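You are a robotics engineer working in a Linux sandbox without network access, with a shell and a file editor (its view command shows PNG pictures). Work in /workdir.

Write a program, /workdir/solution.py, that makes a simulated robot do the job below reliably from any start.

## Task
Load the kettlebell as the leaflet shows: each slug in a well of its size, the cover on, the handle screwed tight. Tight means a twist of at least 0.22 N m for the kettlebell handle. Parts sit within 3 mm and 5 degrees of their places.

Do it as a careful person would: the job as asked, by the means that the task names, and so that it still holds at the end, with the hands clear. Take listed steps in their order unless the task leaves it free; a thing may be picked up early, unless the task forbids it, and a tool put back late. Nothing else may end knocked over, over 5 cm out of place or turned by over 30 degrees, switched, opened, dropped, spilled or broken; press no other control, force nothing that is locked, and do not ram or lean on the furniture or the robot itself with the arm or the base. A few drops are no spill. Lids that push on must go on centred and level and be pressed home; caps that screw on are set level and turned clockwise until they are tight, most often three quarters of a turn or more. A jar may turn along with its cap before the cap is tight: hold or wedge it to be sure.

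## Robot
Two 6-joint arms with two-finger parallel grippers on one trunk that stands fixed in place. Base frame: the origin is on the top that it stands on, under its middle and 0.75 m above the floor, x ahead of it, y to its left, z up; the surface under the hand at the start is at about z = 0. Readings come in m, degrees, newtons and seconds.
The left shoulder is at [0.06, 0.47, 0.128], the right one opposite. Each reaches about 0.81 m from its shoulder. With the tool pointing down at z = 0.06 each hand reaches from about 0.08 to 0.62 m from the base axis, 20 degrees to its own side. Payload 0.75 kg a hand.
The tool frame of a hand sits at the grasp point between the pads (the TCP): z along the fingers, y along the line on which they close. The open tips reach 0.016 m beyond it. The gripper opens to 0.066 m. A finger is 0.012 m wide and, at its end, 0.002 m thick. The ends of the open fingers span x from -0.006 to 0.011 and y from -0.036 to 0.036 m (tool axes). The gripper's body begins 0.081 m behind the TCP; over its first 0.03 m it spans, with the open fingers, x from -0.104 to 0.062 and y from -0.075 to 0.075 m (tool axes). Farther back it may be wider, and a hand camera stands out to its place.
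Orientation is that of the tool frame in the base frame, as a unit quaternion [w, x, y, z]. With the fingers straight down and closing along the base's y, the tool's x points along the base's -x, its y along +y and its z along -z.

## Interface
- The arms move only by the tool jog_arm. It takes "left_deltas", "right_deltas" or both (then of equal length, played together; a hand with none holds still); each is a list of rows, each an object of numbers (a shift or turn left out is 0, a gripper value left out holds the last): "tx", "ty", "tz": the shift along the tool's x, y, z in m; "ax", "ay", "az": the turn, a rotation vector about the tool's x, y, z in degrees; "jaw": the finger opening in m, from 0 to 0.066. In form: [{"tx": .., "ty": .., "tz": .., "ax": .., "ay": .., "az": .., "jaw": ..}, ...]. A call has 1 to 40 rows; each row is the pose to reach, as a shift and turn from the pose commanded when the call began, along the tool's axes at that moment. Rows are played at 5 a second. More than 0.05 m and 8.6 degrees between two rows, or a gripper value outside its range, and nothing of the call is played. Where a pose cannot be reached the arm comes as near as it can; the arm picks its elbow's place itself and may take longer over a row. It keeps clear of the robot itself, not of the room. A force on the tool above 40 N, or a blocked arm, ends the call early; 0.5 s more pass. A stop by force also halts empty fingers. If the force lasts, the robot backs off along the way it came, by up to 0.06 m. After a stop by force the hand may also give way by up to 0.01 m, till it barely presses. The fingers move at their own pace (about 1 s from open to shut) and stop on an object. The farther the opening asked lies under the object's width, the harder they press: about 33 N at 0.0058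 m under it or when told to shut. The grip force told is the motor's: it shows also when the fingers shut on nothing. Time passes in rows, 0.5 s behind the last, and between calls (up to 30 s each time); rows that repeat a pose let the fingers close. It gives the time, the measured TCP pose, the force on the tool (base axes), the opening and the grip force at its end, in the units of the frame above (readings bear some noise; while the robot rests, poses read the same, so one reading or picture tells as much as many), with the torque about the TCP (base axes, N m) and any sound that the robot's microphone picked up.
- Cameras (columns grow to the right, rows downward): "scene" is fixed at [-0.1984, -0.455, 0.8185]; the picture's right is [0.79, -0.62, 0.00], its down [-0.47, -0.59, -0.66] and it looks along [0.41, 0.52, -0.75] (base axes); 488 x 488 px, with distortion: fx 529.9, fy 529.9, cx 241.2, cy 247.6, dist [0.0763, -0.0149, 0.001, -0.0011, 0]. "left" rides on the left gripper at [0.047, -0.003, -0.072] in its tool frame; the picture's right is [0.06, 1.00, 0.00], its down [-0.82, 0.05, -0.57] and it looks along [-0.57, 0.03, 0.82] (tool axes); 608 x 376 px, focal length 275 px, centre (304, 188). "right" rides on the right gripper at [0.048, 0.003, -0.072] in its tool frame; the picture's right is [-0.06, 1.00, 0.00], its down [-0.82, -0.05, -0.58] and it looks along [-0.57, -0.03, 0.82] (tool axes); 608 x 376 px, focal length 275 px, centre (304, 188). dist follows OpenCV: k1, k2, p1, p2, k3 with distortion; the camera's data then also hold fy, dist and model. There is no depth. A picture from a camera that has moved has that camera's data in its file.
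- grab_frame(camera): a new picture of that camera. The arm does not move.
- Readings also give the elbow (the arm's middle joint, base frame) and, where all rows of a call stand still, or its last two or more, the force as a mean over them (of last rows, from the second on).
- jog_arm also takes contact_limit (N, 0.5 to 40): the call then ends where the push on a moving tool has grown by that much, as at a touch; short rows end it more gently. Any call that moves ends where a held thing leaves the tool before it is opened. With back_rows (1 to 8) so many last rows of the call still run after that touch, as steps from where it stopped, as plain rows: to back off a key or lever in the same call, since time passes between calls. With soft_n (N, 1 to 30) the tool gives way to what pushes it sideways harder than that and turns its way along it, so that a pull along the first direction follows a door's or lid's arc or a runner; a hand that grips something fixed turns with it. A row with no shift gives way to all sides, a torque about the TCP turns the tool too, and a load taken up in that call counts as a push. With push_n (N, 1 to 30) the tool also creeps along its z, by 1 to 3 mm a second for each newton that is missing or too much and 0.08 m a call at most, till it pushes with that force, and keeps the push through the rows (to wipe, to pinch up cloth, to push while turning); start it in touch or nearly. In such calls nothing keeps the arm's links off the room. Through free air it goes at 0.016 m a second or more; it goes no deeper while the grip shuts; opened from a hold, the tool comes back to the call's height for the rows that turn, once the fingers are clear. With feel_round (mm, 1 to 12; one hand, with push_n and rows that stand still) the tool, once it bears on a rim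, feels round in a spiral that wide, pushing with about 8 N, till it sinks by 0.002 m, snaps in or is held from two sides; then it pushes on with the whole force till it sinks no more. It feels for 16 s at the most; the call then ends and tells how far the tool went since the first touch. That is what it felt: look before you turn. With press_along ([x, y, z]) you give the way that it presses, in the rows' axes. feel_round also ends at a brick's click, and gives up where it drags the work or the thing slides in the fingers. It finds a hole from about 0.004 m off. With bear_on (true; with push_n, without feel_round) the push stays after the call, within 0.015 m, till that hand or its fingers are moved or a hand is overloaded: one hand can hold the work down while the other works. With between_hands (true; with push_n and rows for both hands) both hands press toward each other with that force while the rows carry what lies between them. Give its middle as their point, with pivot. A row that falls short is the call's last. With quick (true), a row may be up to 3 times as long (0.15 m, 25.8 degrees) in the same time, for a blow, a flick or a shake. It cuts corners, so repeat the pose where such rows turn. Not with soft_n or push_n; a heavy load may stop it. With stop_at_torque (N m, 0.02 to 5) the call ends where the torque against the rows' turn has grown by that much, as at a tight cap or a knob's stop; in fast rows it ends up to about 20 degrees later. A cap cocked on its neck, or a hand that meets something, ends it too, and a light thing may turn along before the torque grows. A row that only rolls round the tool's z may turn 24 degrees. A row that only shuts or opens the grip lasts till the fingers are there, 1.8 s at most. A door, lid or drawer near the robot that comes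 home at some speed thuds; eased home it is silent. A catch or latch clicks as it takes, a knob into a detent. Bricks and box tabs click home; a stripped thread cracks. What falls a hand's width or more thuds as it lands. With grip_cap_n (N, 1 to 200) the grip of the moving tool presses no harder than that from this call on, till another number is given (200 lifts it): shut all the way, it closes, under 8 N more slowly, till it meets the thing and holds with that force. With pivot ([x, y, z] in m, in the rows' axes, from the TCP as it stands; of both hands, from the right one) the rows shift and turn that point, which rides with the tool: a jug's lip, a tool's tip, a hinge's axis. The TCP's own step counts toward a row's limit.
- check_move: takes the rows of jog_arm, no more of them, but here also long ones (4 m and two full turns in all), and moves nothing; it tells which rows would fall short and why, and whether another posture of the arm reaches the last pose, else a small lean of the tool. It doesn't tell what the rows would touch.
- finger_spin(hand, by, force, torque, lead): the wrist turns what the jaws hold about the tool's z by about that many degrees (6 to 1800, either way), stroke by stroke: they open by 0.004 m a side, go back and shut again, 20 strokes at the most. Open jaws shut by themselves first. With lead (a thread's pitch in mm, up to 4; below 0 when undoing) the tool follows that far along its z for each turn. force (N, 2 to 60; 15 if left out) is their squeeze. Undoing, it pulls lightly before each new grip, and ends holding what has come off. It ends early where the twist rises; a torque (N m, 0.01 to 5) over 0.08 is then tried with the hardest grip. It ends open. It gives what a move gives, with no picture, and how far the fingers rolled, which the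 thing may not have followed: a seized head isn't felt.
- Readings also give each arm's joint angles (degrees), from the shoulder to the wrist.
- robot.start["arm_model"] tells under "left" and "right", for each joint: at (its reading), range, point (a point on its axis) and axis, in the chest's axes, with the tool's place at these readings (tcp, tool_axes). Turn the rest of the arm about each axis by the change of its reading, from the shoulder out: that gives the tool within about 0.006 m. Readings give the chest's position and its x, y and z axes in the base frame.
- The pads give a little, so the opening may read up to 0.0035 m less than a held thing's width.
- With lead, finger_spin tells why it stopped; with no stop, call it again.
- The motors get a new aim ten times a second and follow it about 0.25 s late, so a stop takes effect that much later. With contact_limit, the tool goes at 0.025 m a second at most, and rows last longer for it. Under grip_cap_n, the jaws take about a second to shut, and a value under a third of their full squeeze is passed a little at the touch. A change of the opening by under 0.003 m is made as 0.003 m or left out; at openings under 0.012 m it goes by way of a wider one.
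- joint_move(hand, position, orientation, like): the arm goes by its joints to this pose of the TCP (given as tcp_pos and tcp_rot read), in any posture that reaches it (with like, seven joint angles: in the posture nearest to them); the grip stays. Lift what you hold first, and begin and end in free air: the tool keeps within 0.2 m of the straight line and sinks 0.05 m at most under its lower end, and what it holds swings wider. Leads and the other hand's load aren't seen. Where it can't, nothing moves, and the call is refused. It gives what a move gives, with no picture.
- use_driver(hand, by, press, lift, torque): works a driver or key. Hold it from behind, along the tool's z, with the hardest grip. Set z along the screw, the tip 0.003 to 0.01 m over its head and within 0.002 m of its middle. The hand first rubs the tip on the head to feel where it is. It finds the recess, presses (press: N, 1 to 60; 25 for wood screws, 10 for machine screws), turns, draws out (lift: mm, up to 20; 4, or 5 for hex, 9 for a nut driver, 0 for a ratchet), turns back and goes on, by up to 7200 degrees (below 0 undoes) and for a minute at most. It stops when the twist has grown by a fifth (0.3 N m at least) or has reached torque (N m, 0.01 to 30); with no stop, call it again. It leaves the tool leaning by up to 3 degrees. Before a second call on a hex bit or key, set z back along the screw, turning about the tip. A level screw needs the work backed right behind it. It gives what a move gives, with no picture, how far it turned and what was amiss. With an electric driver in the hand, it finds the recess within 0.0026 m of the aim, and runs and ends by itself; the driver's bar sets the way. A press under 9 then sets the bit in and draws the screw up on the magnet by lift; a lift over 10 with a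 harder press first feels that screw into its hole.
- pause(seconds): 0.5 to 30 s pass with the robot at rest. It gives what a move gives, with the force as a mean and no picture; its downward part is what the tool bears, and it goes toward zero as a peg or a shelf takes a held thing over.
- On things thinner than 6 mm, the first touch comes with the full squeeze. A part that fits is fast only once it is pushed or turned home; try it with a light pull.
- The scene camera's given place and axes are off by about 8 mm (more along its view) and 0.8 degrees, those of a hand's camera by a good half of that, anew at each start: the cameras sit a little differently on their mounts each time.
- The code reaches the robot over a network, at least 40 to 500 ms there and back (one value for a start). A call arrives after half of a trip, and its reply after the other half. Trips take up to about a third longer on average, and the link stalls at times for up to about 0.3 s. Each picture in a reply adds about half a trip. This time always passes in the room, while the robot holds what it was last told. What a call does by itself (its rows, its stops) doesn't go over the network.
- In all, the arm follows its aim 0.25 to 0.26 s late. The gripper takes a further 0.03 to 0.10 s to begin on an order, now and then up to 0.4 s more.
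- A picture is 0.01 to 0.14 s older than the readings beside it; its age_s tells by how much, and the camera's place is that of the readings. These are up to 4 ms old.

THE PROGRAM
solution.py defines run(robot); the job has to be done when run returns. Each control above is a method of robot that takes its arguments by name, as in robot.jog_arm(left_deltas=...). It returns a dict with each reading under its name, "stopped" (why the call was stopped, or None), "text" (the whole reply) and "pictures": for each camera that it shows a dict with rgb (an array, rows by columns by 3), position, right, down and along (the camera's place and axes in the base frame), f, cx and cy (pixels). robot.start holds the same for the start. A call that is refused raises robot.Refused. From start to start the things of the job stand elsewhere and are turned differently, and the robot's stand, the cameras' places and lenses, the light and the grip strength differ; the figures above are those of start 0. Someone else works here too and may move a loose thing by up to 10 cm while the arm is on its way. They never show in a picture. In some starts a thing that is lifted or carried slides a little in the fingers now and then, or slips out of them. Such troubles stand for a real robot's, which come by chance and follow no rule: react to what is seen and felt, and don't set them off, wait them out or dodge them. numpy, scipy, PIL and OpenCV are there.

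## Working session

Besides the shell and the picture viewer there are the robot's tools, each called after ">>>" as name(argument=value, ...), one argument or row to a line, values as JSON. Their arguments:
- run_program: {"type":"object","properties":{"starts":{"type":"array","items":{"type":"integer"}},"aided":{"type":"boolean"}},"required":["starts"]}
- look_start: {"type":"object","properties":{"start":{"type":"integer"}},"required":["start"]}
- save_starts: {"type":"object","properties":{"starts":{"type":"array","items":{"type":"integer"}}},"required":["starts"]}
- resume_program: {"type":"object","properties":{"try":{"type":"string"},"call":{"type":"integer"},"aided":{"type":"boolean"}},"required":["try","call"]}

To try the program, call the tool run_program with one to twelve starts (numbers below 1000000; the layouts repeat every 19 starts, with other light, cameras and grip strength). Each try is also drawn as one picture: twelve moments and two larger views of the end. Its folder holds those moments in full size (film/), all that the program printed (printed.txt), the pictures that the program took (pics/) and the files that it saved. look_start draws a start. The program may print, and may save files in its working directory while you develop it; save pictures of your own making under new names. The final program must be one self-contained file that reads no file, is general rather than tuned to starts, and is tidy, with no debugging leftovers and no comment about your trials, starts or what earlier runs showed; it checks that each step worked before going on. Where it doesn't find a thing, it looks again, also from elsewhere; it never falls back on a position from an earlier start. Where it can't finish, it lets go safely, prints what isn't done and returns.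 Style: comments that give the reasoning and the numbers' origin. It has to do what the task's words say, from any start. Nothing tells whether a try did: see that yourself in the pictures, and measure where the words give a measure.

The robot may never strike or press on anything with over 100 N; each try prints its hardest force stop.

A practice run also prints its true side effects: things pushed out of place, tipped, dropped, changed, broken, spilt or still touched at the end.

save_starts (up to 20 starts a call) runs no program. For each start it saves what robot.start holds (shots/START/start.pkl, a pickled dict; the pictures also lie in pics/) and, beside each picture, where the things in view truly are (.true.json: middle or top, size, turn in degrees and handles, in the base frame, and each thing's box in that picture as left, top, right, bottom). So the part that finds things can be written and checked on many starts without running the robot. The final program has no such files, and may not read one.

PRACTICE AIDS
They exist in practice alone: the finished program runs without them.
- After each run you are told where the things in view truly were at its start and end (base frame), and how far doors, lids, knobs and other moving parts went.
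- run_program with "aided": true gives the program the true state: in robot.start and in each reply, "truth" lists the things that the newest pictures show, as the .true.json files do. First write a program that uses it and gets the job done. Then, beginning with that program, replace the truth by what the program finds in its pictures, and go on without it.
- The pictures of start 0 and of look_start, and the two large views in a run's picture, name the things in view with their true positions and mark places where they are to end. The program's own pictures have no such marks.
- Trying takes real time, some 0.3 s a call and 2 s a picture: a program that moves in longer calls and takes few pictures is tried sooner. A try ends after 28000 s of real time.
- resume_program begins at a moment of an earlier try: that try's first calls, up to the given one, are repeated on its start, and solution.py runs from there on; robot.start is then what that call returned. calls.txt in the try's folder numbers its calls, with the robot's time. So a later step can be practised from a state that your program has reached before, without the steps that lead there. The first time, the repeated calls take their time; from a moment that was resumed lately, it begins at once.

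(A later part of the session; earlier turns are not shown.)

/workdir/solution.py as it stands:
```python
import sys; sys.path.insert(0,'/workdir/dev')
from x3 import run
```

```bash
cd /workdir && ls -la . src dev runs && wc -l src/*.py dev/*.py && cat build.sh use.sh dev/hooks.py
```

```text
.:
total 56
drwxr-xr-x  9 agent agent 4096 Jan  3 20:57 .
drwxr-xr-x 22 root  root  4096 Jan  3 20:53 ..
-rwxr-xr-x  1 agent agent  338 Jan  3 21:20 build.sh
drwxr-xr-x  3 agent agent 4096 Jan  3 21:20 dev
drwxr-xr-x  2 agent agent 4096 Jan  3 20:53 pics
drwxr-xr-x 24 agent agent 4096 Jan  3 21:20 runs
drwxr-xr-x 21 agent agent 4096 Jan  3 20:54 shots
-rw-r--r--  1 agent agent   65 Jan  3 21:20 solution.py
drwxr-xr-x  2 agent agent 4096 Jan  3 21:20 src
drwxr-xr-x  3 agent agent 4096 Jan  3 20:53 start0
-rw-r--r--  1 agent agent  707 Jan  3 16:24 tools_sheet.py
-rwxr-xr-x  1 agent agent  202 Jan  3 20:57 use.sh
drwxr-xr-x  2 agent agent 4096 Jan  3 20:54 v

dev:
total 176
drwxr-xr-x 3 agent agent  4096 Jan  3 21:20 .
drwxr-xr-x 9 agent agent  4096 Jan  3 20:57 ..
drwxr-xr-x 2 agent agent  4096 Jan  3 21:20 __pycache__
-rw-r--r-- 1 agent agent   868 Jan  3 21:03 a1.py
-rw-r--r-- 1 agent agent   696 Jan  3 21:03 a2.py
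-rw-r--r-- 1 agent agent   497 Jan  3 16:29 base.py
-rw-r--r-- 1 agent agent  3118 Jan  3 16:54 fing.py
-rw-r--r-- 1 agent agent  1828 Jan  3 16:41 fit0.py
-rw-r--r-- 1 agent agent  6399 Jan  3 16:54 fit1.py
-rw-r--r-- 1 agent agent  2461 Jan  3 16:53 fit2.py
-rw-r--r-- 1 agent agent   735 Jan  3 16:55 fit3.py
-rw-r--r-- 1 agent agent  2174 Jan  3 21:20 hooks.py
-rw-r--r-- 1 agent agent  2088 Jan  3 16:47 kin.py
-rw-r--r-- 1 agent agent  3149 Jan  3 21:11 off.py
-rwxr-xr-x 1 agent agent   341 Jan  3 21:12 par.sh
-rw-r--r-- 1 agent agent 73486 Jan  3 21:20 sol.py
-rw-r--r-- 1 agent agent  1903 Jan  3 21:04 survey_opt.py
-rw-r--r-- 1 agent agent   831 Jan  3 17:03 t1.py
-rw-r--r-- 1 agent agent   926 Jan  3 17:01 t2.py
-rw-r--r-- 1 agent agent  5063 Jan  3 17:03 t3.py
-rw-r--r-- 1 agent agent   889 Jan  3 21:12 t4.py
-rw-r--r-- 1 agent agent  1098 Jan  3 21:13 t5.py
-rw-r--r-- 1 agent agent  2897 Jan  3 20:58 x1.py
-rw-r--r-- 1 agent agent   866 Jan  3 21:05 x2.py
-rw-r--r-- 1 agent agent  1975 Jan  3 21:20 x3.py

runs:
total 96
drwxr-xr-x 24 agent agent 4096 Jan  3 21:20 .
drwxr-xr-x  9 agent agent 4096 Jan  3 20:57 ..
drwxr-xr-x  3 agent agent 4096 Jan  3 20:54 002_start2
drwxr-xr-x  2 agent agent 4096 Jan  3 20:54 003_start0
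drwxr-xr-x  2 agent agent 4096 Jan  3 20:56 004_start17
drwxr-xr-x  2 agent agent 4096 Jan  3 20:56 004_start3
drwxr-xr-x  2 agent agent 4096 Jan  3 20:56 004_start5
drwxr-xr-x  2 agent agent 4096 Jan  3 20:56 005_start10
drwxr-xr-x  2 agent agent 4096 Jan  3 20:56 005_start13
drwxr-xr-x  2 agent agent 4096 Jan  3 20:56 005_start2
drwxr-xr-x  2 agent agent 4096 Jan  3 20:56 005_start25
drwxr-xr-x  4 agent agent 4096 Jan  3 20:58 006_start2
drwxr-xr-x  4 agent agent 4096 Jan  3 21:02 007_start2
drwxr-xr-x  4 agent agent 4096 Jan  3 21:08 008_start20
drwxr-xr-x  4 agent agent 4096 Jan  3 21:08 008_start23
drwxr-xr-x  4 agent agent 4096 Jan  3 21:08 008_start24
drwxr-xr-x  4 agent agent 4096 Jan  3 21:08 008_start26
drwxr-xr-x  4 agent agent 4096 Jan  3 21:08 008_start30
drwxr-xr-x  4 agent agent 4096 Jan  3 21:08 008_start31
drwxr-xr-x  4 agent agent 4096 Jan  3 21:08 008_start32
drwxr-xr-x  4 agent agent 4096 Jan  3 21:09 008_start33
drwxr-xr-x  4 agent agent 4096 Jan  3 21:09 008_start34
drwxr-xr-x  4 agent agent 4096 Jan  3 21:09 008_start37
drwxr-xr-x  4 agent agent 4096 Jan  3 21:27 009_start17

src:
total 96
drwxr-xr-x 2 agent agent  4096 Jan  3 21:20 .
drwxr-xr-x 9 agent agent  4096 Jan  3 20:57 ..
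-rw-r--r-- 1 agent agent  6638 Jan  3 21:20 10_geometry.py
-rw-r--r-- 1 agent agent 13804 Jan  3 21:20 20_things.py
-rw-r--r-- 1 agent agent  4875 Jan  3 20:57 30_arm_model.py
-rw-r--r-- 1 agent agent  9264 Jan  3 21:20 40_vision.py
-rw-r--r-- 1 agent agent  5566 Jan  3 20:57 50_search.py
-rw-r--r-- 1 agent agent 11525 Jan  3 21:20 55_parts.py
-rw-r--r-- 1 agent agent  9250 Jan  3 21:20 60_arm.py
-rw-r--r-- 1 agent agent 10390 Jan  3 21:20 70_bench.py
   191 src/10_geometry.py
   316 src/20_things.py
    92 src/30_arm_model.py
   185 src/40_vision.py
   125 src/50_search.py
   208 src/55_parts.py
   174 src/60_arm.py
   188 src/70_bench.py
    14 dev/a1.py
    13 dev/a2.py
    11 dev/base.py
    48 dev/fing.py
    35 dev/fit0.py
   102 dev/fit1.py
    49 dev/fit2.py
    13 dev/fit3.py
    34 dev/hooks.py
    37 dev/kin.py
    53 dev/off.py
  1513 dev/sol.py
    27 dev/survey_opt.py
     9 dev/t1.py
    16 dev/t2.py
    75 dev/t3.py
    14 dev/t4.py
    18 dev/t5.py
    42 dev/x1.py
    15 dev/x2.py
    31 dev/x3.py
  3648 total
#!/bin/sh
# build.sh dev/sol.py : dev build (keeps "# dev" lines, adds dev/hooks.py).  build.sh : final solution.py (dev lines stripped)
cd /workdir
cat src/[0-9]*.py dev/hooks.py > dev/sol.py; python3 -m py_compile dev/sol.py
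if [ -z "$1" ]; then cat src/[0-9]*.py | grep -v '# dev$' > solution.py; python3 -m py_compile solution.py; fi
#!/bin/sh
# use.sh NAME : solution.py becomes a stub that runs dev/NAME.py
cd /workdir; ./build.sh dev/sol.py; printf "import sys; sys.path.insert(0,'/workdir/dev')\nfrom $1 import run\n" > solution.py


# ---- dev hooks: log.txt and dbg/NNN.jpg overlays in the run's folder
import os as _os, pickle as _pickle
U = np.array([DEG] * 3 + [MM] * 3)
STATE = dict(calls=0, shots=0, truth=None, time=0)
def _fmt(x):
    if isinstance(x, (float, np.floating)): return f"{x:.3f}" if abs(x) < 0.1 else f"{x:.2f}" if abs(x) < 10 else f"{x:.1f}"
    if isinstance(x, (list, tuple, np.ndarray)): return "[" + " ".join(_fmt(y) for y in x) + "]"
    return str(x)
def log(*a):
    with open("log.txt", "a") as f: f.write(f"{STATE['calls']} " + " ".join(_fmt(x) for x in a) + "\n")
def overlay(view, things, solids, scale=2):
    im = cv2.resize((255 * (np.clip(view.rgb, 0, 255) / 255) ** 0.7).astype(np.uint8)[..., ::-1], None, fx=scale, fy=scale, interpolation=cv2.INTER_CUBIC)
    for t in things:
        e = Edges(t, view, list(things) + list(solids), 2); u, _ = view.project(t.pose @ e.local)
        for p, k in zip(u, e.matched()): cv2.circle(im, tuple(np.round((p * scale - 0.5) * 4).astype(int)), 8, (0, 255, 0) if k else (0, 0, 255), -1, cv2.LINE_AA, 2)
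    return im
def show(views, things, solids=()):
    for k, v in enumerate(views):
        im = overlay(v, things, solids); cv2.putText(im, str(STATE['calls']), (5, 40), 0, 1.5, (0, 255, 255), 3)
        cv2.imwrite(f"d{STATE['calls']:04d}_{things[0].name[:2]}{k}.jpg", im, [cv2.IMWRITE_JPEG_QUALITY, 80])
def truth(*names):
    log("   truth", [(t['name'].split()[1], np.array(t['centre']) * 1000, t.get('yaw'), t.get('tilt')) for t in STATE['truth'] or [] if any(n in t['name'] for n in names)])
class Proxy:
    def __init__(s, robot): s._r = robot; s.start = robot.start; STATE['truth'] = robot.start.get('truth')
    def __getattr__(s, name):
        def call(**k):
            r = getattr(s._r, name)(**k); STATE['calls'] += 1
            if r.get('truth'): STATE['truth'] = r['truth']
            extra = [l for l in r['text'].split('\n') if name != 'grab_frame' and not l.startswith(('left', 'right', 'chest', 'time_s'))]
            if extra: log("   >>", " | ".join(extra)[:200].replace("; the commanded pose now lies on the row's line, as far along as the tool got", ""))
            return r
        return call
```

```bash
cd /workdir && cat src/00* src/10_geometry.py 2>/dev/null
```

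```text
import collections
import copy
import itertools

import cv2
import numpy as np
from scipy.ndimage import gaussian_filter, map_coordinates, minimum_filter
from scipy.spatial.distance import cdist
from scipy.spatial.transform import Rotation

MM = 0.001
DEG = np.pi / 180
X, Y, Z = np.eye(3)


class Trouble(Exception):
    """A step did not work; the text says what was seen or felt."""


# ---------------------------------------------------------------- geometry

def norm(v):
    return np.linalg.norm(v, axis=-1)


def unit(v):
    return v / (norm(v)[..., None] + 1e-12)


def scaled(amounts, vector):
    """One multiple of the vector for each of the amounts."""
    return np.multiply.outer(amounts, vector)


def combinations(*choices):
    """Flat arrays that together run through every combination of the choices."""
    return [values.ravel() for values in np.meshgrid(*choices, indexing="ij")]


def circle(count):
    return np.arange(count) * 2 * np.pi / count


def turn(vector):
    """Rotation matrices of rotation vectors (radians)."""
    return Rotation.from_rotvec(np.array(vector).reshape(-1, 3)).as_matrix().reshape(np.shape(vector) + (3,))


def turn_vector(matrix):
    return Rotation.from_matrix(np.array(matrix).reshape(-1, 3, 3)).as_rotvec().reshape(matrix.shape[:-1])


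def heading(angle):
    """Level unit vectors at these angles from x."""
    return np.stack([np.cos(angle), np.sin(angle), np.zeros_like(angle)], -1)


def frame(z, x):
    """Axes with the given z, and x as near to the given one as can be."""
    y = unit(np.cross(z, x))
    z = np.broadcast_to(unit(z), y.shape)
    return np.stack([np.cross(y, z), y, z], -1)


def swing(a, b):
    """The shortest rotation that takes direction a to direction b."""
    axis = np.cross(a, b)
    return turn(unit(axis) * np.arctan2(norm(axis), (a * b).sum(-1))[..., None])


class Pose:
    """Axes R and origin p, or an array of them. `a @ b` chains poses, `a @ points` maps points out."""

    def __init__(self, R=np.eye(3), p=np.zeros(3)):
        self.R, self.p = np.asarray(R, float), np.asarray(p, float)
        if self.R.shape[:-1] != self.p.shape:
            shape = np.broadcast_shapes(self.R.shape[:-1], self.p.shape)
            self.R, self.p = np.broadcast_to(self.R, shape + (3,)), np.broadcast_to(self.p, shape)

    def __getitem__(self, index):
        return Pose(self.R[index], self.p[index])

    def __len__(self):
        return len(self.p)

    def __matmul__(self, other):
        if isinstance(other, Pose):
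            return Pose(self.R @ other.R, self @ other.p)
        if self.p.ndim == 1:
            return other @ self.R.T + self.p
        return np.einsum("...ij,...j->...i", self.R, other) + self.p

    @property
    def axis(self):
        return self.R[..., 2]

    @property
    def tilt(self):
        return np.arccos(np.clip(self.R[..., 2, 2], -1, 1))

    def inverse(self):
        back = Pose(np.swapaxes(self.R, -1, -2))
        return Pose(back.R, back @ -self.p)

    def local(self, points):
        return (points - self.p) @ self.R

    def shifted(self, shift):
        return Pose(self.R, self.p + shift)

    def backed(self, distance):
        return self @ Pose(p=scaled(distance, -Z))

    def stepped(self, step):
        """Turned by step[:3] and shifted by step[3:], both in its own axes."""
        return self @ Pose(turn(step[..., :3]), step[..., 3:])

    def step_to(self, other):
        change = self.inverse() @ other
        return np.concatenate([turn_vector(change.R), change.p], -1)


def level(place, yaw=0.0):
    return Pose(turn(scaled(yaw, Z)), place)


def slack(turns, shifts):
    """Standard deviations of a pose, from degrees and millimetres."""
    return np.r_[np.ones(3) * turns * DEG, np.ones(3) * shifts * MM] + 1e-7


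def cylinder_distance(points, radius, bottom, top):
    side = np.hypot(points[..., 0], points[..., 1]) - radius
    end = np.maximum(bottom - points[..., 2], points[..., 2] - top)
    return np.hypot(np.maximum(side, 0), np.maximum(end, 0)) + np.minimum(np.maximum(side, end), 0)


def box_distance(points, low, high):
    beyond = np.maximum(np.asarray(low) - points, points - np.asarray(high))
    return norm(np.maximum(beyond, 0)) + np.minimum(beyond.max(-1), 0)


def path_distance(points, path):
    """Distance to a line drawn through the points of `path`."""
    run = np.diff(path, axis=0)
    offset = points[..., None, :] - path[:-1]
    share = np.clip((offset * run).sum(-1) / (run * run).sum(-1), 0, 1)
    return norm(offset - share[..., None] * run).min(-1)


def lathe_distance(points, profile):
    """Distance (never too large) to a convex turned shape; profile: (r, z), bottom up."""
    normal = unit(np.diff(profile, axis=0)[:, ::-1] * [1, -1])
    flat = np.stack([np.hypot(points[..., 0], points[..., 1]), points[..., 2]], -1)
    sides = (flat @ normal.T - (normal * profile[:-1]).sum(1)).max(-1)
    return np.maximum(sides, np.maximum(profile[0, 1] - flat[..., 1], flat[..., 1] - profile[-1, 1]))


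# An outline is a list of pieces (points, normals). Each normal is that of the
# plane through the eye that grazes the shape at the point; it points outward.

def crease(start, end, outward, eye, count):
    points = np.linspace(start, end, count)
    normals = unit(np.cross(np.subtract(end, start), points - eye))
    return points, normals * np.sign(normals @ outward)[:, None]


def rim(centre, radius, eye, count):
    radial = heading(circle(count))
    points = np.asarray(centre) + radius * radial
    normals = unit(np.cross(np.cross(Z, radial), points - eye))
    return points, normals * np.sign((normals * radial).sum(1))[:, None]


def flanks(radius, bottom, top, eye, count):
    """The two side lines of a cylinder round z."""
    spread = np.arccos(radius / max(norm(eye[:2]), radius))
    normals = np.repeat(heading(np.arctan2(eye[1], eye[0]) + np.array([-spread, spread])), count, 0)
    return radius * normals + np.tile(np.linspace(bottom, top, count), 2)[:, None] * Z, normals


def lathe_outline(profile, eye, count):
    """Where a rounded turned shape passes from facing the eye to facing away."""
    radial = heading(circle(count))[:, None]
    normal = unit(np.gradient(profile, axis=0)[:, ::-1] * [1, -1])
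    points = profile[:, :1] * radial + profile[:, 1:] * Z
    normals = normal[:, :1] * radial + normal[:, 1:] * Z
    facing = (normals * (eye - points)).sum(-1)
    i, j = np.nonzero(facing[:, :-1] * facing[:, 1:] < 0)
    share = (facing[i, j] / (facing[i, j] - facing[i, j + 1]))[:, None]
    return tuple(a[i, j] + share * (a[i, j + 1] - a[i, j]) for a in (points, normals))
```

```bash
cd /workdir && cat src/20_things.py
```

```text
# ---------------------------------------------------------------- the things
# Sizes were measured from calibrated pictures of the parts.

BOARD_TOP = 12 * MM
LOOSE_TOP = 95 * MM  # loose things, wherever they get to, stay under this height

# How the colour changes across an edge, from a thing outward (weights on R, G, B).
ANY = np.zeros(3)
BRIGHTER = unit(np.array([1.0, 1.0, 1.0]))
TO_TEAL = unit(np.array([0.0, 1.0, 1.0]))
FROM_TEAL = unit(np.array([2.0, -1.0, -1.0]))
FROM_BRASS = unit(np.array([-0.35, -0.1, 1.0]))
TO_WOOD = unit(np.array([0.6, -0.1, -1.0]))


def grips_at(point, spin, lean, roll=0.0, depth=8 * MM):
    """Tool poses that hold this point of a thing `depth` behind the fingertips.

    From straight above, the hand leans about its closing line (camera side
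    down), rolls about the line across that, and spins about the thing's z.
    """
    axes = turn(scaled(spin, Z)) @ turn(scaled(roll, X)) @ turn(scaled(np.pi - lean, Y))
    return Pose(axes, point) @ Pose(p=[-2 * MM, 0, depth - 16 * MM])  # the tips' middle is at x = 2 mm


class Thing:
    """A rigid shape: `shape` gives distances to it, `edges` its outline."""
    name = ""
    round = False
    foot = 0.0  # how far its origin is over what it stands on
    spans = (12, 9, 7, 5, 4, 3, 2)  # pixels within which its edges are sought, round by round
    reach = 9.0  # no part lies farther than this from its origin

    def __init__(self, pose=None):
        self.pose = pose

    def distance(self, points, exact=0.0):
        """Distance to its surface; beyond `exact` only a lower bound, which is quicker."""
        local = self.pose.local(points)
        distance = norm(local) - self.reach
        near = distance < exact
        distance[near] = self.shape(local[near])
        return distance

    def play(self, turns, shifts):
        """How far a fit may move it (degrees, mm); a round thing's spin can't be seen."""
        return slack(turns * np.array([1, 1, not self.round]), shifts)

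    def alike(self):
        return Pose()[None]

    def outline(self, view):
        """Points, normals and colour changes of its edges, in its own frame."""
        pieces = self.edges(self.pose.local(view.camera.p), view)
        return (np.vstack([piece[0] for piece, _ in pieces]),
                np.vstack([piece[1] for piece, _ in pieces]),
                np.vstack([np.tile(tone, (len(piece[0]), 1)) for piece, tone in pieces]))


class Level(Thing):
    """Everything under a height, such as the table."""

    def __init__(self, height):
        super().__init__(Pose(p=height * Z))

    def shape(self, points):
        return points[..., 2]


class Balls(Thing):
    """An arm as the other one meets or sees it."""

    def __init__(self, middles, radii):
        super().__init__(Pose(p=middles.mean(0)))
        self.middles, self.radii = middles - self.pose.p, radii
        self.reach = (norm(self.middles) + radii).max()

    def shape(self, points):
        return (cdist(points, self.middles) - self.radii).min(-1)


class Trunk(Thing):
    """The robot's post at the origin: a round foot and a pole that leans back."""
    POLE = np.array([[0, 0, 0.05], [-0.15, 0, 0.7]])

    def shape(self, points):
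        return np.minimum(cylinder_distance(points, 0.048, 0, 0.07), path_distance(points, self.POLE) - 0.035)


class Fingers(Thing):
    """Both fingers in the tool frame; seen only to find the camera's true mount."""
    # Straight silhouette edges of the +y finger, y counted from its pad:
    # the outer back, the tip, and the inner lower edge, each with its outward way.
    LINES = [(np.array([8.6, 3.1, 13.2]), np.array([17.0, 21.4, -27.7]), X, 20),
             (np.array([6.3, 0.0, 16.0]), np.array([-0.3, 0.0, 16.0]), -Y, 6),
             (np.array([-2.8, 0.3, 12.7]), np.array([-24.3, 6.3, -46.7]), -Y, 24)]
    # Corners of one finger, its rounded root included; they bound what it hides.
    HULLS = [np.array([[8.0, 2, 16], [8, 0, 16], [-2, 0, 16], [-28, 7, -56], [-28, 36, -56],
                       [19, 25, -36], [19, 5, -36]]),
             np.array([[x, y, z] for y in (5, 34) for x, z in ((18, -32), (25, -40), (28, -52), (10, -60))])]

    def shape(self, points):
        return np.ones(points.shape[:-1])

    def edges(self, eye, view):
        return [(crease(*((point * MM + view.opening / 2 * Y) * side for point in (start, end)),
                        outward * side, eye, count), BRIGHTER)
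                for side in np.array([[1, 1, 1], [1, -1, 1]])
                for start, end, outward, count in self.LINES]


class Board(Thing):
    """Origin: the middle of its top face; x across it, toward the leaflet."""
    name = "board"
    HALF = np.array([130, 260]) * MM
    PEG = np.array([70, -165, 0]) * MM  # the handle's rest

    def shape(self, points):
        return np.minimum(box_distance(points, [*-self.HALF, -BOARD_TOP], [*self.HALF, 0]),
                          cylinder_distance(points - self.PEG, 5 * MM, 0, 10 * MM))

    def inset(self, points):
        """How far inside its edge the points lie, seen from above."""
        return (self.HALF - np.abs(self.pose.local(points)[..., :2])).min(-1)

    def ground(self, points):
        """The height of the board or the table under the points."""
        return BOARD_TOP * (self.inset(points) > 0)

    def edges(self, eye, view):
        pieces = []
        for out, along, count in ((X, Y, 40), (-X, Y, 40), (Y, X, 20), (-Y, X, 20)):
            middle, half = out * np.r_[self.HALF, 0], 0.97 * along * np.r_[self.HALF, 0]
            # Where the eye sees the board's side, the wood begins at that side's foot.
            if (eye - middle) @ out > 0:
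                middle = middle - BOARD_TOP * Z
            pieces.append((crease(middle - half, middle + half, out, eye, count), TO_WOOD))
        return pieces


class Leaflet(Thing):
    """An A3 sheet on a prop. Origin: the middle of its foot; x: the way that it leans."""
    name = "leaflet"
    HALF_WIDTH = 210 * MM
    TOP = np.array([135, 0, 265]) * MM
    FACING = unit(np.cross(TOP, Y))

    def __init__(self, pose, half_width=HALF_WIDTH):
        super().__init__(pose)
        self.half = half_width * Y

    def shape(self, points):
        return np.maximum(points @ self.FACING, box_distance(points, -self.half, self.TOP + self.half + 0.3 * X))

    def edges(self, eye, view):
        return [(crease(-self.half, self.half, -X, eye, 40), TO_WOOD)] + [
            (crease(side, side + self.TOP, side, eye, 20), TO_WOOD) for side in (self.half, -self.half)]


class Body(Thing):
    """Origin: the middle of its top face."""
    name = "body"
    reach = 0.1
    HEIGHT = 85.5 * MM  # of the top face over the table
    LIP = 56 * MM
    STUD_RADIUS, STUD_TOP = 4.8 * MM, 52.5 * MM
    DEPTH = 55 * MM  # of the wells
    SHOULDER = -5 * MM  # where the cover's rim comes to rest
    WELLS = 38 * MM * heading((18 + 72 * np.arange(5)) * DEG)
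    WELL_RADII = np.array([12, 14.5, 12, 14.5, 14.5]) * MM
    PROFILE = np.array([[50, -73.5], [57, -66], [62, -57], [66.3, -44], [68, -30], [67.8, -22],
                        [66.7, -14], [64.1, -5]]) * MM

    def __init__(self, pose=None):
        super().__init__(pose)
        self.filled = {}  # well number -> the slug in it

    def shape(self, points):
        return np.minimum.reduce([lathe_distance(points, self.PROFILE),
                                  cylinder_distance(points, self.LIP, -0.02, 0),
                                  cylinder_distance(points, self.STUD_RADIUS, 0, self.STUD_TOP)])

    def edges(self, eye, view):
        wells = [(rim(self.WELLS[i], self.WELL_RADII[i], eye, 24), TO_TEAL)
                 for i in range(5) if i not in self.filled]
        return wells + [(rim(0 * Z, self.LIP, eye, 48), ANY)]


class Slug(Thing):
    """Origin: its middle; z along it."""
    round = True
    reach = 0.04
    spans = (5, 4, 3, 2)
    HALF = 34 * MM
    foot = HALF
    BEVEL = 0.7 * MM
    RADII = {"steel": 13.9 * MM, "brass": 11.4 * MM}

    def __init__(self, metal, pose=None):
        super().__init__(pose)
        self.metal, self.name, self.radius = metal, metal + " slug", self.RADII[metal]
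        self.width = 2 * self.radius
        self.balls = np.array([[0, 0, z, self.radius] for z in np.linspace(-1, 1, 5) * (self.HALF - self.radius)])

    def shape(self, points):
        return cylinder_distance(points, self.radius, -self.HALF, self.HALF)

    def edges(self, eye, view):
        ends = [rim(end * (self.HALF - self.BEVEL / 2) * Z, self.radius - self.BEVEL / 3, eye, 24)
                for end in (-1, 1)]
        sides = flanks(self.radius, 0.003 - self.HALF, self.HALF - 0.003, eye, 14)
        return [(piece, FROM_BRASS if self.metal == "brass" else ANY) for piece in ends + [sides]]

    def alike(self):
        """Turns that leave it as it is, but for a spin: a slug may be put on either end."""
        return Pose(turn(scaled([0, np.pi] if self.pose.tilt > 70 * DEG else [0], X)))

    def fitting_grips(self):
        """By its top, which stays out of the well; leaning so that the camera sees its side."""
        spin, lean = combinations(circle(24), np.array([0, 10, 20, 30, 40]) * DEG)
        return grips_at((self.HALF - 9 * MM) * Z, spin, lean), np.abs(lean - 15 * DEG)

    def moving_grips(self):
        """Near its middle, where its weight can't turn it."""
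        spin, lean = combinations(circle(24), np.arange(-70, 91, 10) * DEG)
        return grips_at(3 * MM * Z, spin, lean, depth=6 * MM), 0.3 * np.abs(lean)


class Cover(Thing):
    """Origin: the middle of its lower rim."""
    name = "cover"
    round = True
    reach = 0.07
    balls = np.c_[46 * heading(circle(12)) + 18 * Z, np.full(12, 18)] * MM
    BOSS_RADIUS, BOSS_FOOT, TOP, BORE = 19.5 * MM, 36.5 * MM, 45.5 * MM, 5.3 * MM
    width = 2 * BOSS_RADIUS
    PROFILE = np.array([[63.8, 0], [63.7, 6], [63.2, 14], [61.5, 22], [57.2, 28.7], [49.5, 33.2],
                        [40, 35.7], [20, 36.5]]) * MM

    def shape(self, points):
        return np.minimum(lathe_distance(points, self.PROFILE),
                          cylinder_distance(points, self.BOSS_RADIUS, 0, self.TOP))

    def edges(self, eye, view):
        foot = rim(0 * Z, self.PROFILE[0, 0], eye, 48)
        return [(lathe_outline(self.PROFILE, eye, 48), FROM_TEAL), (foot, FROM_TEAL),
                (rim(self.TOP * Z, self.BORE, eye, 12), TO_TEAL),
                (rim(self.TOP * Z, self.BOSS_RADIUS, eye, 24), ANY)]

    def fitting_grips(self):
        """By the boss, the only part that fits between the fingers; the tips reach its foot."""
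        spin, lean = combinations(circle(24), np.array([-8, 0, 8, 16, 24]) * DEG)
        return grips_at((self.BOSS_FOOT + 4 * MM) * Z, spin, lean, depth=3 * MM), 3 * np.abs(lean)

    moving_grips = fitting_grips


class Handle(Thing):
    """Origin: the middle of the hub's underside; z toward the bar, x along the bar."""
    name = "handle"
    reach = 0.15
    TUBE, HUB_RADIUS, HUB_TOP, BORE = 11.7 * MM, 20.3 * MM, 27 * MM, 5.3 * MM
    BAR = 108 * MM  # height of the bar's middle line
    # The tube's middle line (x, z), from the hub round to the middle of the bar.
    HALF_LOOP = np.array([[19.7, 15.3], [33.3, 21.8], [45, 28.4], [58.4, 42], [63.3, 62.8], [65.5, 80],
                          [62, 94], [52, 104.8], [30, 108.3], [0, 108]]) * MM
    LOOP = np.insert(np.vstack([HALF_LOOP, (HALF_LOOP * [-1, 1])[-2::-1]]), 1, 0, axis=1)
    width = 2 * TUBE
    balls = np.c_[LOOP, np.full(len(LOOP), TUBE)]

    def shape(self, points):
        return np.minimum(path_distance(points, self.LOOP) - self.TUBE,
                          cylinder_distance(points, self.HUB_RADIUS, 0, self.HUB_TOP))

    def edges(self, eye, view):
        loop = self.LOOP
        middles = np.vstack([loop[:-1] + share * np.diff(loop, axis=0) for share in (0.25, 0.75)])
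        along = np.tile(unit(np.diff(loop, axis=0)), (2, 1))
        toward = eye - middles
        toward -= along * (toward * along).sum(1)[:, None]
        sine = self.TUBE / np.maximum(norm(toward), self.TUBE)[:, None]
        aside = np.cross(along, unit(toward)) * np.sqrt(1 - sine ** 2)
        normals = np.vstack([sine * unit(toward) + aside, sine * unit(toward) - aside])
        pieces = [(np.tile(middles, (2, 1)) + self.TUBE * normals, normals),
                  flanks(self.HUB_RADIUS, 0.003, self.HUB_TOP - 0.003, eye, 5),
                  rim(0 * Z, self.HUB_RADIUS, eye, 24), rim(self.HUB_TOP * Z, self.HUB_RADIUS, eye, 24)]
        return [(piece, BRIGHTER) for piece in pieces]

    def fitting_grips(self):
        """By the middle of the bar, over the hub."""
        spin, lean, roll = combinations([0, np.pi], np.arange(-24, 25, 6) * DEG, np.arange(-30, 31, 6) * DEG)
        return grips_at(self.BAR * Z, spin, lean, roll, depth=14 * MM), 2 * np.hypot(lean, roll)

    def moving_grips(self):
        """By the middle of the bar, from the side."""
        spin, lean, side, roll = combinations([0, np.pi], np.arange(-30, 31, 10) * DEG, [1, -1],
                                              np.arange(55, 101, 5) * DEG)
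        return grips_at(self.BAR * Z, spin, lean, side * roll), np.abs(lean) + roll


class Assembly(Thing):
    """The body together with the parts that are on it (part -> pose on the body)."""
    reach = 0.2

    def __init__(self, body, fitted):
        super().__init__(body.pose)
        self.parts = {body: Pose(), **fitted}

    def shape(self, points):
        return np.min([part.shape(place.local(points)) for part, place in self.parts.items()], axis=0)

    def edges(self, eye, view):
        return [((place @ points, normals @ place.R.T), tone) for part, place in self.parts.items()
                for (points, normals), tone in part.edges(place.local(eye), view)]
```

```bash
cd /workdir && cat src/30_arm_model.py src/40_vision.py
```

```text
# ---------------------------------------------------------------- the arms' geometry

def about(axis, angles):
    """Rotation matrices about y (1) or z (2), for any array of angles."""
    c, s, o = np.cos(angles), np.sin(angles), np.zeros_like(angles)
    rows = [c, o, s, o, o + 1, o, -s, o, c] if axis == 1 else [c, -s, o, s, c, o, o, o, o + 1]
    return np.stack(rows, -1).reshape(np.shape(angles) + (3, 3))


class Linkage:
    """One arm's links, and how its true tool pose differs from the one that is read."""

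    # Joint limits (radians) with room for the soft joints' lag. The elbow stays
    # bent and the wrist stays off its singular, straight pose.
    LOW = np.array([-150, -90, 35, -160, 20, -168]) * DEG
    HIGH = np.array([150, 64, 160, 160, 120, 168]) * DEG
    # What calibration finds, by the spread that each part has: joint zeros,
    # give under gravity (per N m, joints 2 to 5), the foot's pose, the hand's pose.
    SPREAD = np.r_[np.array([1, 0.7, 0.7, 4, 2, 3]) * DEG, np.array([0.3, 0.3, 0.5, 0.5]) * DEG,
                   slack(0.3, 5), slack(0.2, 0.5)]

    def __init__(self, model, chest):
        points = np.array(model["point"]) + chest
        self.shoulder = points[1]
        self.upper = norm(points[3] - points[1])
        self.fore = norm(points[5] - points[3])
        self.hand = norm(model["tcp"] + chest - points[5])
        self.sense = np.sign(model["axis"][0][2])  # the two arms count their rolls oppositely
        upper = points[3] - points[1]
        azimuth = self.sense * model["at"][0] * DEG
        self.crook = np.arctan2(upper @ heading(azimuth), upper[2]) - model["at"][1] * DEG
        self.error = np.zeros(len(self.SPREAD))

    def frames(self, q):
        """Tool axes, then elbow, wrist and TCP, for joint angles q (..., 6)."""
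        waist = about(2, self.sense * q[..., 0])
        fore = waist @ about(1, q[..., 1] + q[..., 2])
        R = fore @ about(2, self.sense * q[..., 3]) @ about(1, q[..., 4]) @ about(2, self.sense * q[..., 5])
        elbow = self.shoulder + self.upper * (waist @ about(1, q[..., 1] + self.crook))[..., 2]
        wrist = elbow + self.fore * fore[..., 2]
        return R, elbow, wrist, wrist + self.hand * R[..., 2]

    def forward(self, q):
        R, _, _, tcp = self.frames(q)
        return Pose(R, tcp)

    def angles(self, pose):
        """Joint angles (elbow up) for tool poses, limits unchecked."""
        wrist = pose.p - self.hand * pose.axis - self.shoulder
        azimuth = np.arctan2(wrist[..., 1], wrist[..., 0])
        cosine = (norm(wrist) ** 2 - self.upper ** 2 - self.fore ** 2) / (2 * self.upper * self.fore)
        bend = np.arccos(np.clip(cosine, -1, 1))
        lean = (np.arctan2(norm(wrist[..., :2]), wrist[..., 2])
                - np.arctan2(self.fore * np.sin(bend), self.upper + self.fore * np.cos(bend)))
        M = np.swapaxes(about(2, azimuth) @ about(1, lean + bend), -1, -2) @ pose.R
        return np.stack([self.sense * azimuth, lean - self.crook, bend + self.crook,
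                         self.sense * np.arctan2(M[..., 1, 2], M[..., 0, 2]),
                         np.arccos(np.clip(M[..., 2, 2], -1, 1)),
                         self.sense * np.arctan2(M[..., 2, 1], -M[..., 2, 0])], -1)

    def room(self, q):
        """The least angle left to any joint limit; negative outside them."""
        return np.minimum(q - self.LOW, self.HIGH - q).min(-1)

    def torques(self, q):
        """What the arm's own weight puts on joints 2 to 5 (N m)."""
        R, elbow, wrist, _ = self.frames(q)
        # Weights (N) of the upper arm, the forearm and the hand, at their middles.
        loads = [(8, (self.shoulder + elbow) / 2), (7, (elbow + wrist) / 2), (7, wrist + 0.08 * R[..., 2])]
        across = heading(self.sense * q[..., 0] + np.pi / 2)
        roll = self.sense * unit(wrist - elbow)
        pitch = Pose(turn(roll * q[..., 3:4])) @ across
        return np.stack([sum(weight * np.cross(middle - joint, axis)[..., 2] for weight, middle in loads[first:])
                         for axis, joint, first in ((across, self.shoulder, 0), (across, elbow, 1),
                                                    (roll, wrist, 2), (pitch, wrist, 2))], -1)

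    def true_pose(self, q, error=None):
        """Where the tool really is when the motors read q."""
        error = self.error if error is None else error
        true = q + error[..., :6]
        true[..., 1:5] += error[..., 6:10] * self.torques(q)
        foot = Pose(p=self.shoulder)
        return foot.stepped(error[..., 10:16]) @ foot.inverse() @ self.forward(true).stepped(error[..., 16:])

    def angles_for(self, pose):
        """The readings at which the tool really has this pose."""
        q = self.angles(pose)
        for _ in range(5):
            q = self.angles(self.forward(q) @ self.true_pose(q).inverse() @ pose)
        return q


# ---------------------------------------------------------------- pictures and edge fitting

def camera_pose(picture):
    u, _, v = np.linalg.svd(np.column_stack([picture["right"], picture["down"], picture["along"]]))
    return Pose(u @ v, picture["position"])


class View:
    """A hand camera's picture with the arm's state when it was taken."""

    def __init__(self, arm, picture, opening):
        self.arm, self.opening = arm, opening
        self.rgb = cv2.GaussianBlur(picture["rgb"].astype(np.float32), (0, 0), 0.6)
        self.focal, self.centre = picture["f"], np.array([picture["cx"], picture["cy"]])
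        self.size = np.array(self.rgb.shape[1::-1])
        # The camera's pose is given with more digits than the TCP's.
        self.q = arm.links.angles(camera_pose(picture) @ arm.given_mount.inverse())
        self.wobble = np.zeros(6)  # the tool's departure from the arm's model in this picture
        self.hidden = np.zeros(self.rgb.shape[:2], bool)
        self.place()

    def place(self):
        self.tool = self.arm.links.true_pose(self.q).stepped(self.wobble)
        self.camera = self.tool @ self.arm.mount

    def mask_fingers(self):
        mask = np.zeros(self.rgb.shape[:2], np.uint8)
        for hull, side in itertools.product(Fingers.HULLS, (1, -1)):
            pixels, _ = self.project(self.tool @ ((hull * MM + self.opening / 2 * Y) * [1, side, 1]))
            cv2.fillConvexPoly(mask, cv2.convexHull(np.round(pixels).astype(np.int32)), 1)
        self.hidden = cv2.dilate(mask, np.ones((7, 7), np.uint8)) > 0

    def project(self, points):
        local = self.camera.local(points)
        depth = np.maximum(local[..., 2], 1e-3)
        return self.focal * local[..., :2] / depth[..., None] + self.centre, depth

    def cells(self, pixels):
        """Row and column indices of the pixels, kept inside the picture."""
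        return (np.clip(pixels[..., 1], 0, self.size[1] - 1).astype(np.intp),
                np.clip(pixels[..., 0], 0, self.size[0] - 1).astype(np.intp))

    def shows(self, pixels):
        inside = ((pixels > 3) & (pixels < self.size - 3)).all(-1)
        return inside & ~self.hidden[self.cells(pixels)]

    def sample(self, pixels):
        """Colours at an array (a, b, 2) of pixels; a pixel's middle lies at +0.5."""
        return cv2.remap(self.rgb, (pixels - 0.5).astype(np.float32), None, cv2.INTER_CUBIC,
                         borderMode=cv2.BORDER_REPLICATE)


def in_sight(eye, points, solids):
    """Whether the sight lines from the points to the eye pass all the solids."""
    steps = np.cumsum(np.linspace(2, 13, 20)) * MM
    toward = eye - points
    line = points[:, None] + np.minimum(steps, norm(toward)[:, None])[..., None] * unit(toward)[:, None]
    free = np.ones(len(points), bool)
    for solid in solids:
        free[free] = solid.distance(line[free]).min(1) > -0.5 * MM
    return free


class Edges:
    """A thing's visible outline in one view, matched to the edges that the picture has."""

    FAINTEST = 2.5  # grey levels per pixel; the cameras' grain stays under this

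    def __init__(self, thing, view, solids, span):
        self.thing, self.view = thing, view
        local, normals, tones = thing.outline(view)
        points = thing.pose @ local
        pixels, _ = view.project(points)
        keep = view.shows(pixels)
        keep[keep] = in_sight(view.camera.p, points[keep], {thing, *solids})
        self.local, self.normals = local[keep], normals[keep] @ thing.pose.R.T
        across = self.normals @ view.camera.R[:, :2]
        self.across, self.gain = unit(across), view.focal / (norm(across) + 1e-9)
        self.found, self.strength = self.search(pixels[keep], tones[keep], span)

    def search(self, pixels, tones, span):
        """The best edge within `span` pixels across the outline, to a fraction of a pixel."""
        if not len(pixels):
            return pixels, np.zeros(0)
        offsets = np.arange(-span - 1, span + 1.01, 0.5)
        line = pixels[:, None] + offsets[:, None] * self.across[:, None]
        along = self.across[:, None, ::-1] * [1, -1]
        before, middle, after = (self.view.sample(line + k * along) for k in (-1.2, 0, 1.2))
        colours = (before + middle + after) / 3
        change = colours[:, 2:] - colours[:, :-2]
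        slope = np.where(tones.any(1)[:, None], (change * tones[:, None]).sum(-1), norm(change))
        inner = slope[:, 1:-1]
        peaks = (inner >= slope[:, 2:]) & (inner > slope[:, :-2]) & self.view.shows(line[:, 2:-2])
        # An edge that runs more than about 20 degrees askew belongs to something else.
        askew = np.abs(((after - before)[:, 1:-1] * unit(change)).sum(-1)) / 2.4 > 0.36 * norm(change)
        peaks &= ~askew[:, 1:-1]
        # Of several edges the nearer one counts for more.
        merit = np.where(peaks, inner * np.exp(-(offsets[2:-2] / span) ** 2), 0)
        best, rows = merit.argmax(1), np.arange(len(pixels))
        a, b, c = (slope[rows, best + k] for k in range(3))
        offset = offsets[best + 2] + 0.25 * np.clip((a - c) / np.minimum(a - 2 * b + c, -1e-6), -1, 1)
        return pixels + offset[:, None] * self.across, np.where(merit.max(1) > 0, b, 0)

    def misses(self):
        """Pixels from the found edges to the outline, and their change per metre of a point's shift."""
        pixels, depth = self.view.project(self.thing.pose @ self.local)
        return ((pixels - self.found) * self.across).sum(1), self.normals * (self.gain / depth)[:, None]

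    def matched(self, within=1.0):
        return (np.abs(self.misses()[0]) < within) & (self.strength > self.FAINTEST)


def fit(free, views, spans, fixed=(), solids=(), wobble=None, calibrate=False):
    """Move things until their outlines lie on the pictures' edges.

    free: {thing: how far its pose may stray (see `slack`)}. The outlines of
    `fixed` things count too, while `solids` only hide. With `wobble` each view
    may depart that far from its arm's model; with `calibrate` the models are
    fitted as well. `spans` are the search widths, coarse to fine. Returns the
    last round's Edges.
    """
    spreads = dict(free)
    if wobble is not None:
        spreads.update({view: wobble for view in views})
    if calibrate:
        spreads.update({view.arm.links: Linkage.SPREAD for view in views})
    ends = np.cumsum([len(spread) for spread in spreads.values()])
    columns = {key: slice(end - len(spreads[key]), end) for key, end in zip(spreads, ends)}
    scale = np.concatenate(list(spreads.values()))
    origins = {thing: thing.pose for thing in free}
    state = np.concatenate([np.zeros(6) if key in free else key.wobble if key in views else key.error
                            for key in spreads])
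    everything = {*free, *fixed, *solids}

    def rates(pose, points, pull):
        return np.hstack([np.cross(points - pose.p, pull) @ pose.R, pull @ pose.R])

    def model_rates(view):
        links = view.arm.links
        nudged = links.true_pose(view.q, links.error + 1e-5 * np.eye(len(links.error)))
        return links.true_pose(view.q).step_to(nudged).T / 1e-5

    chains = {view: model_rates(view) for view in views} if calibrate else {}
    for span in spans:
        found = [Edges(thing, view, everything, span) for view in views for thing in (*free, *fixed)]
        noise = max(0.4, span / 4)
        for _ in range(3):
            matrix, vector = np.diag(scale ** -2.0), state / scale ** 2
            for edges in found:
                thing, view = edges.thing, edges.view
                miss, pull = edges.misses()
                points = thing.pose @ edges.local
                rows = np.zeros((len(miss), len(state)))
                if thing in free:
                    rows[:, columns[thing]] = rates(thing.pose, points, pull)
                if view in columns:
                    rows[:, columns[view]] = -rates(view.tool, points, pull)
                if calibrate:
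                    rows[:, columns[view.arm.links]] = -rates(view.tool, points, pull) @ chains[view]
                # Faint edges count less, and far-off ones (clutter) hardly at all.
                weight = np.clip(edges.strength / Edges.FAINTEST - 0.7, 0, 3) / 3
                weight = weight / (noise ** 2 + miss ** 2) / (1 + (miss / (3 * noise)) ** 2)
                matrix += rows.T @ (rows * weight[:, None])
                vector += rows.T @ (miss * weight)
            state = state - scale * np.linalg.solve(matrix * np.outer(scale, scale), vector * scale)
            for key, part in columns.items():
                if key in free:
                    key.pose = origins[key].stepped(state[part])
                elif key in views:
                    key.wobble = state[part]
                else:
                    key.error = state[part]
            if wobble is not None:
                for view in views:
                    view.place()
    return found


def agreement(found, thing=None, view=None):
    """The share of the outline that lies on an edge, and how many points of it show."""
    hits = np.concatenate([[]] + [e.matched() for e in found
                                  if thing in (None, e.thing) and view in (None, e.view)])
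    return hits.sum() / max(len(hits), 1), len(hits)
```

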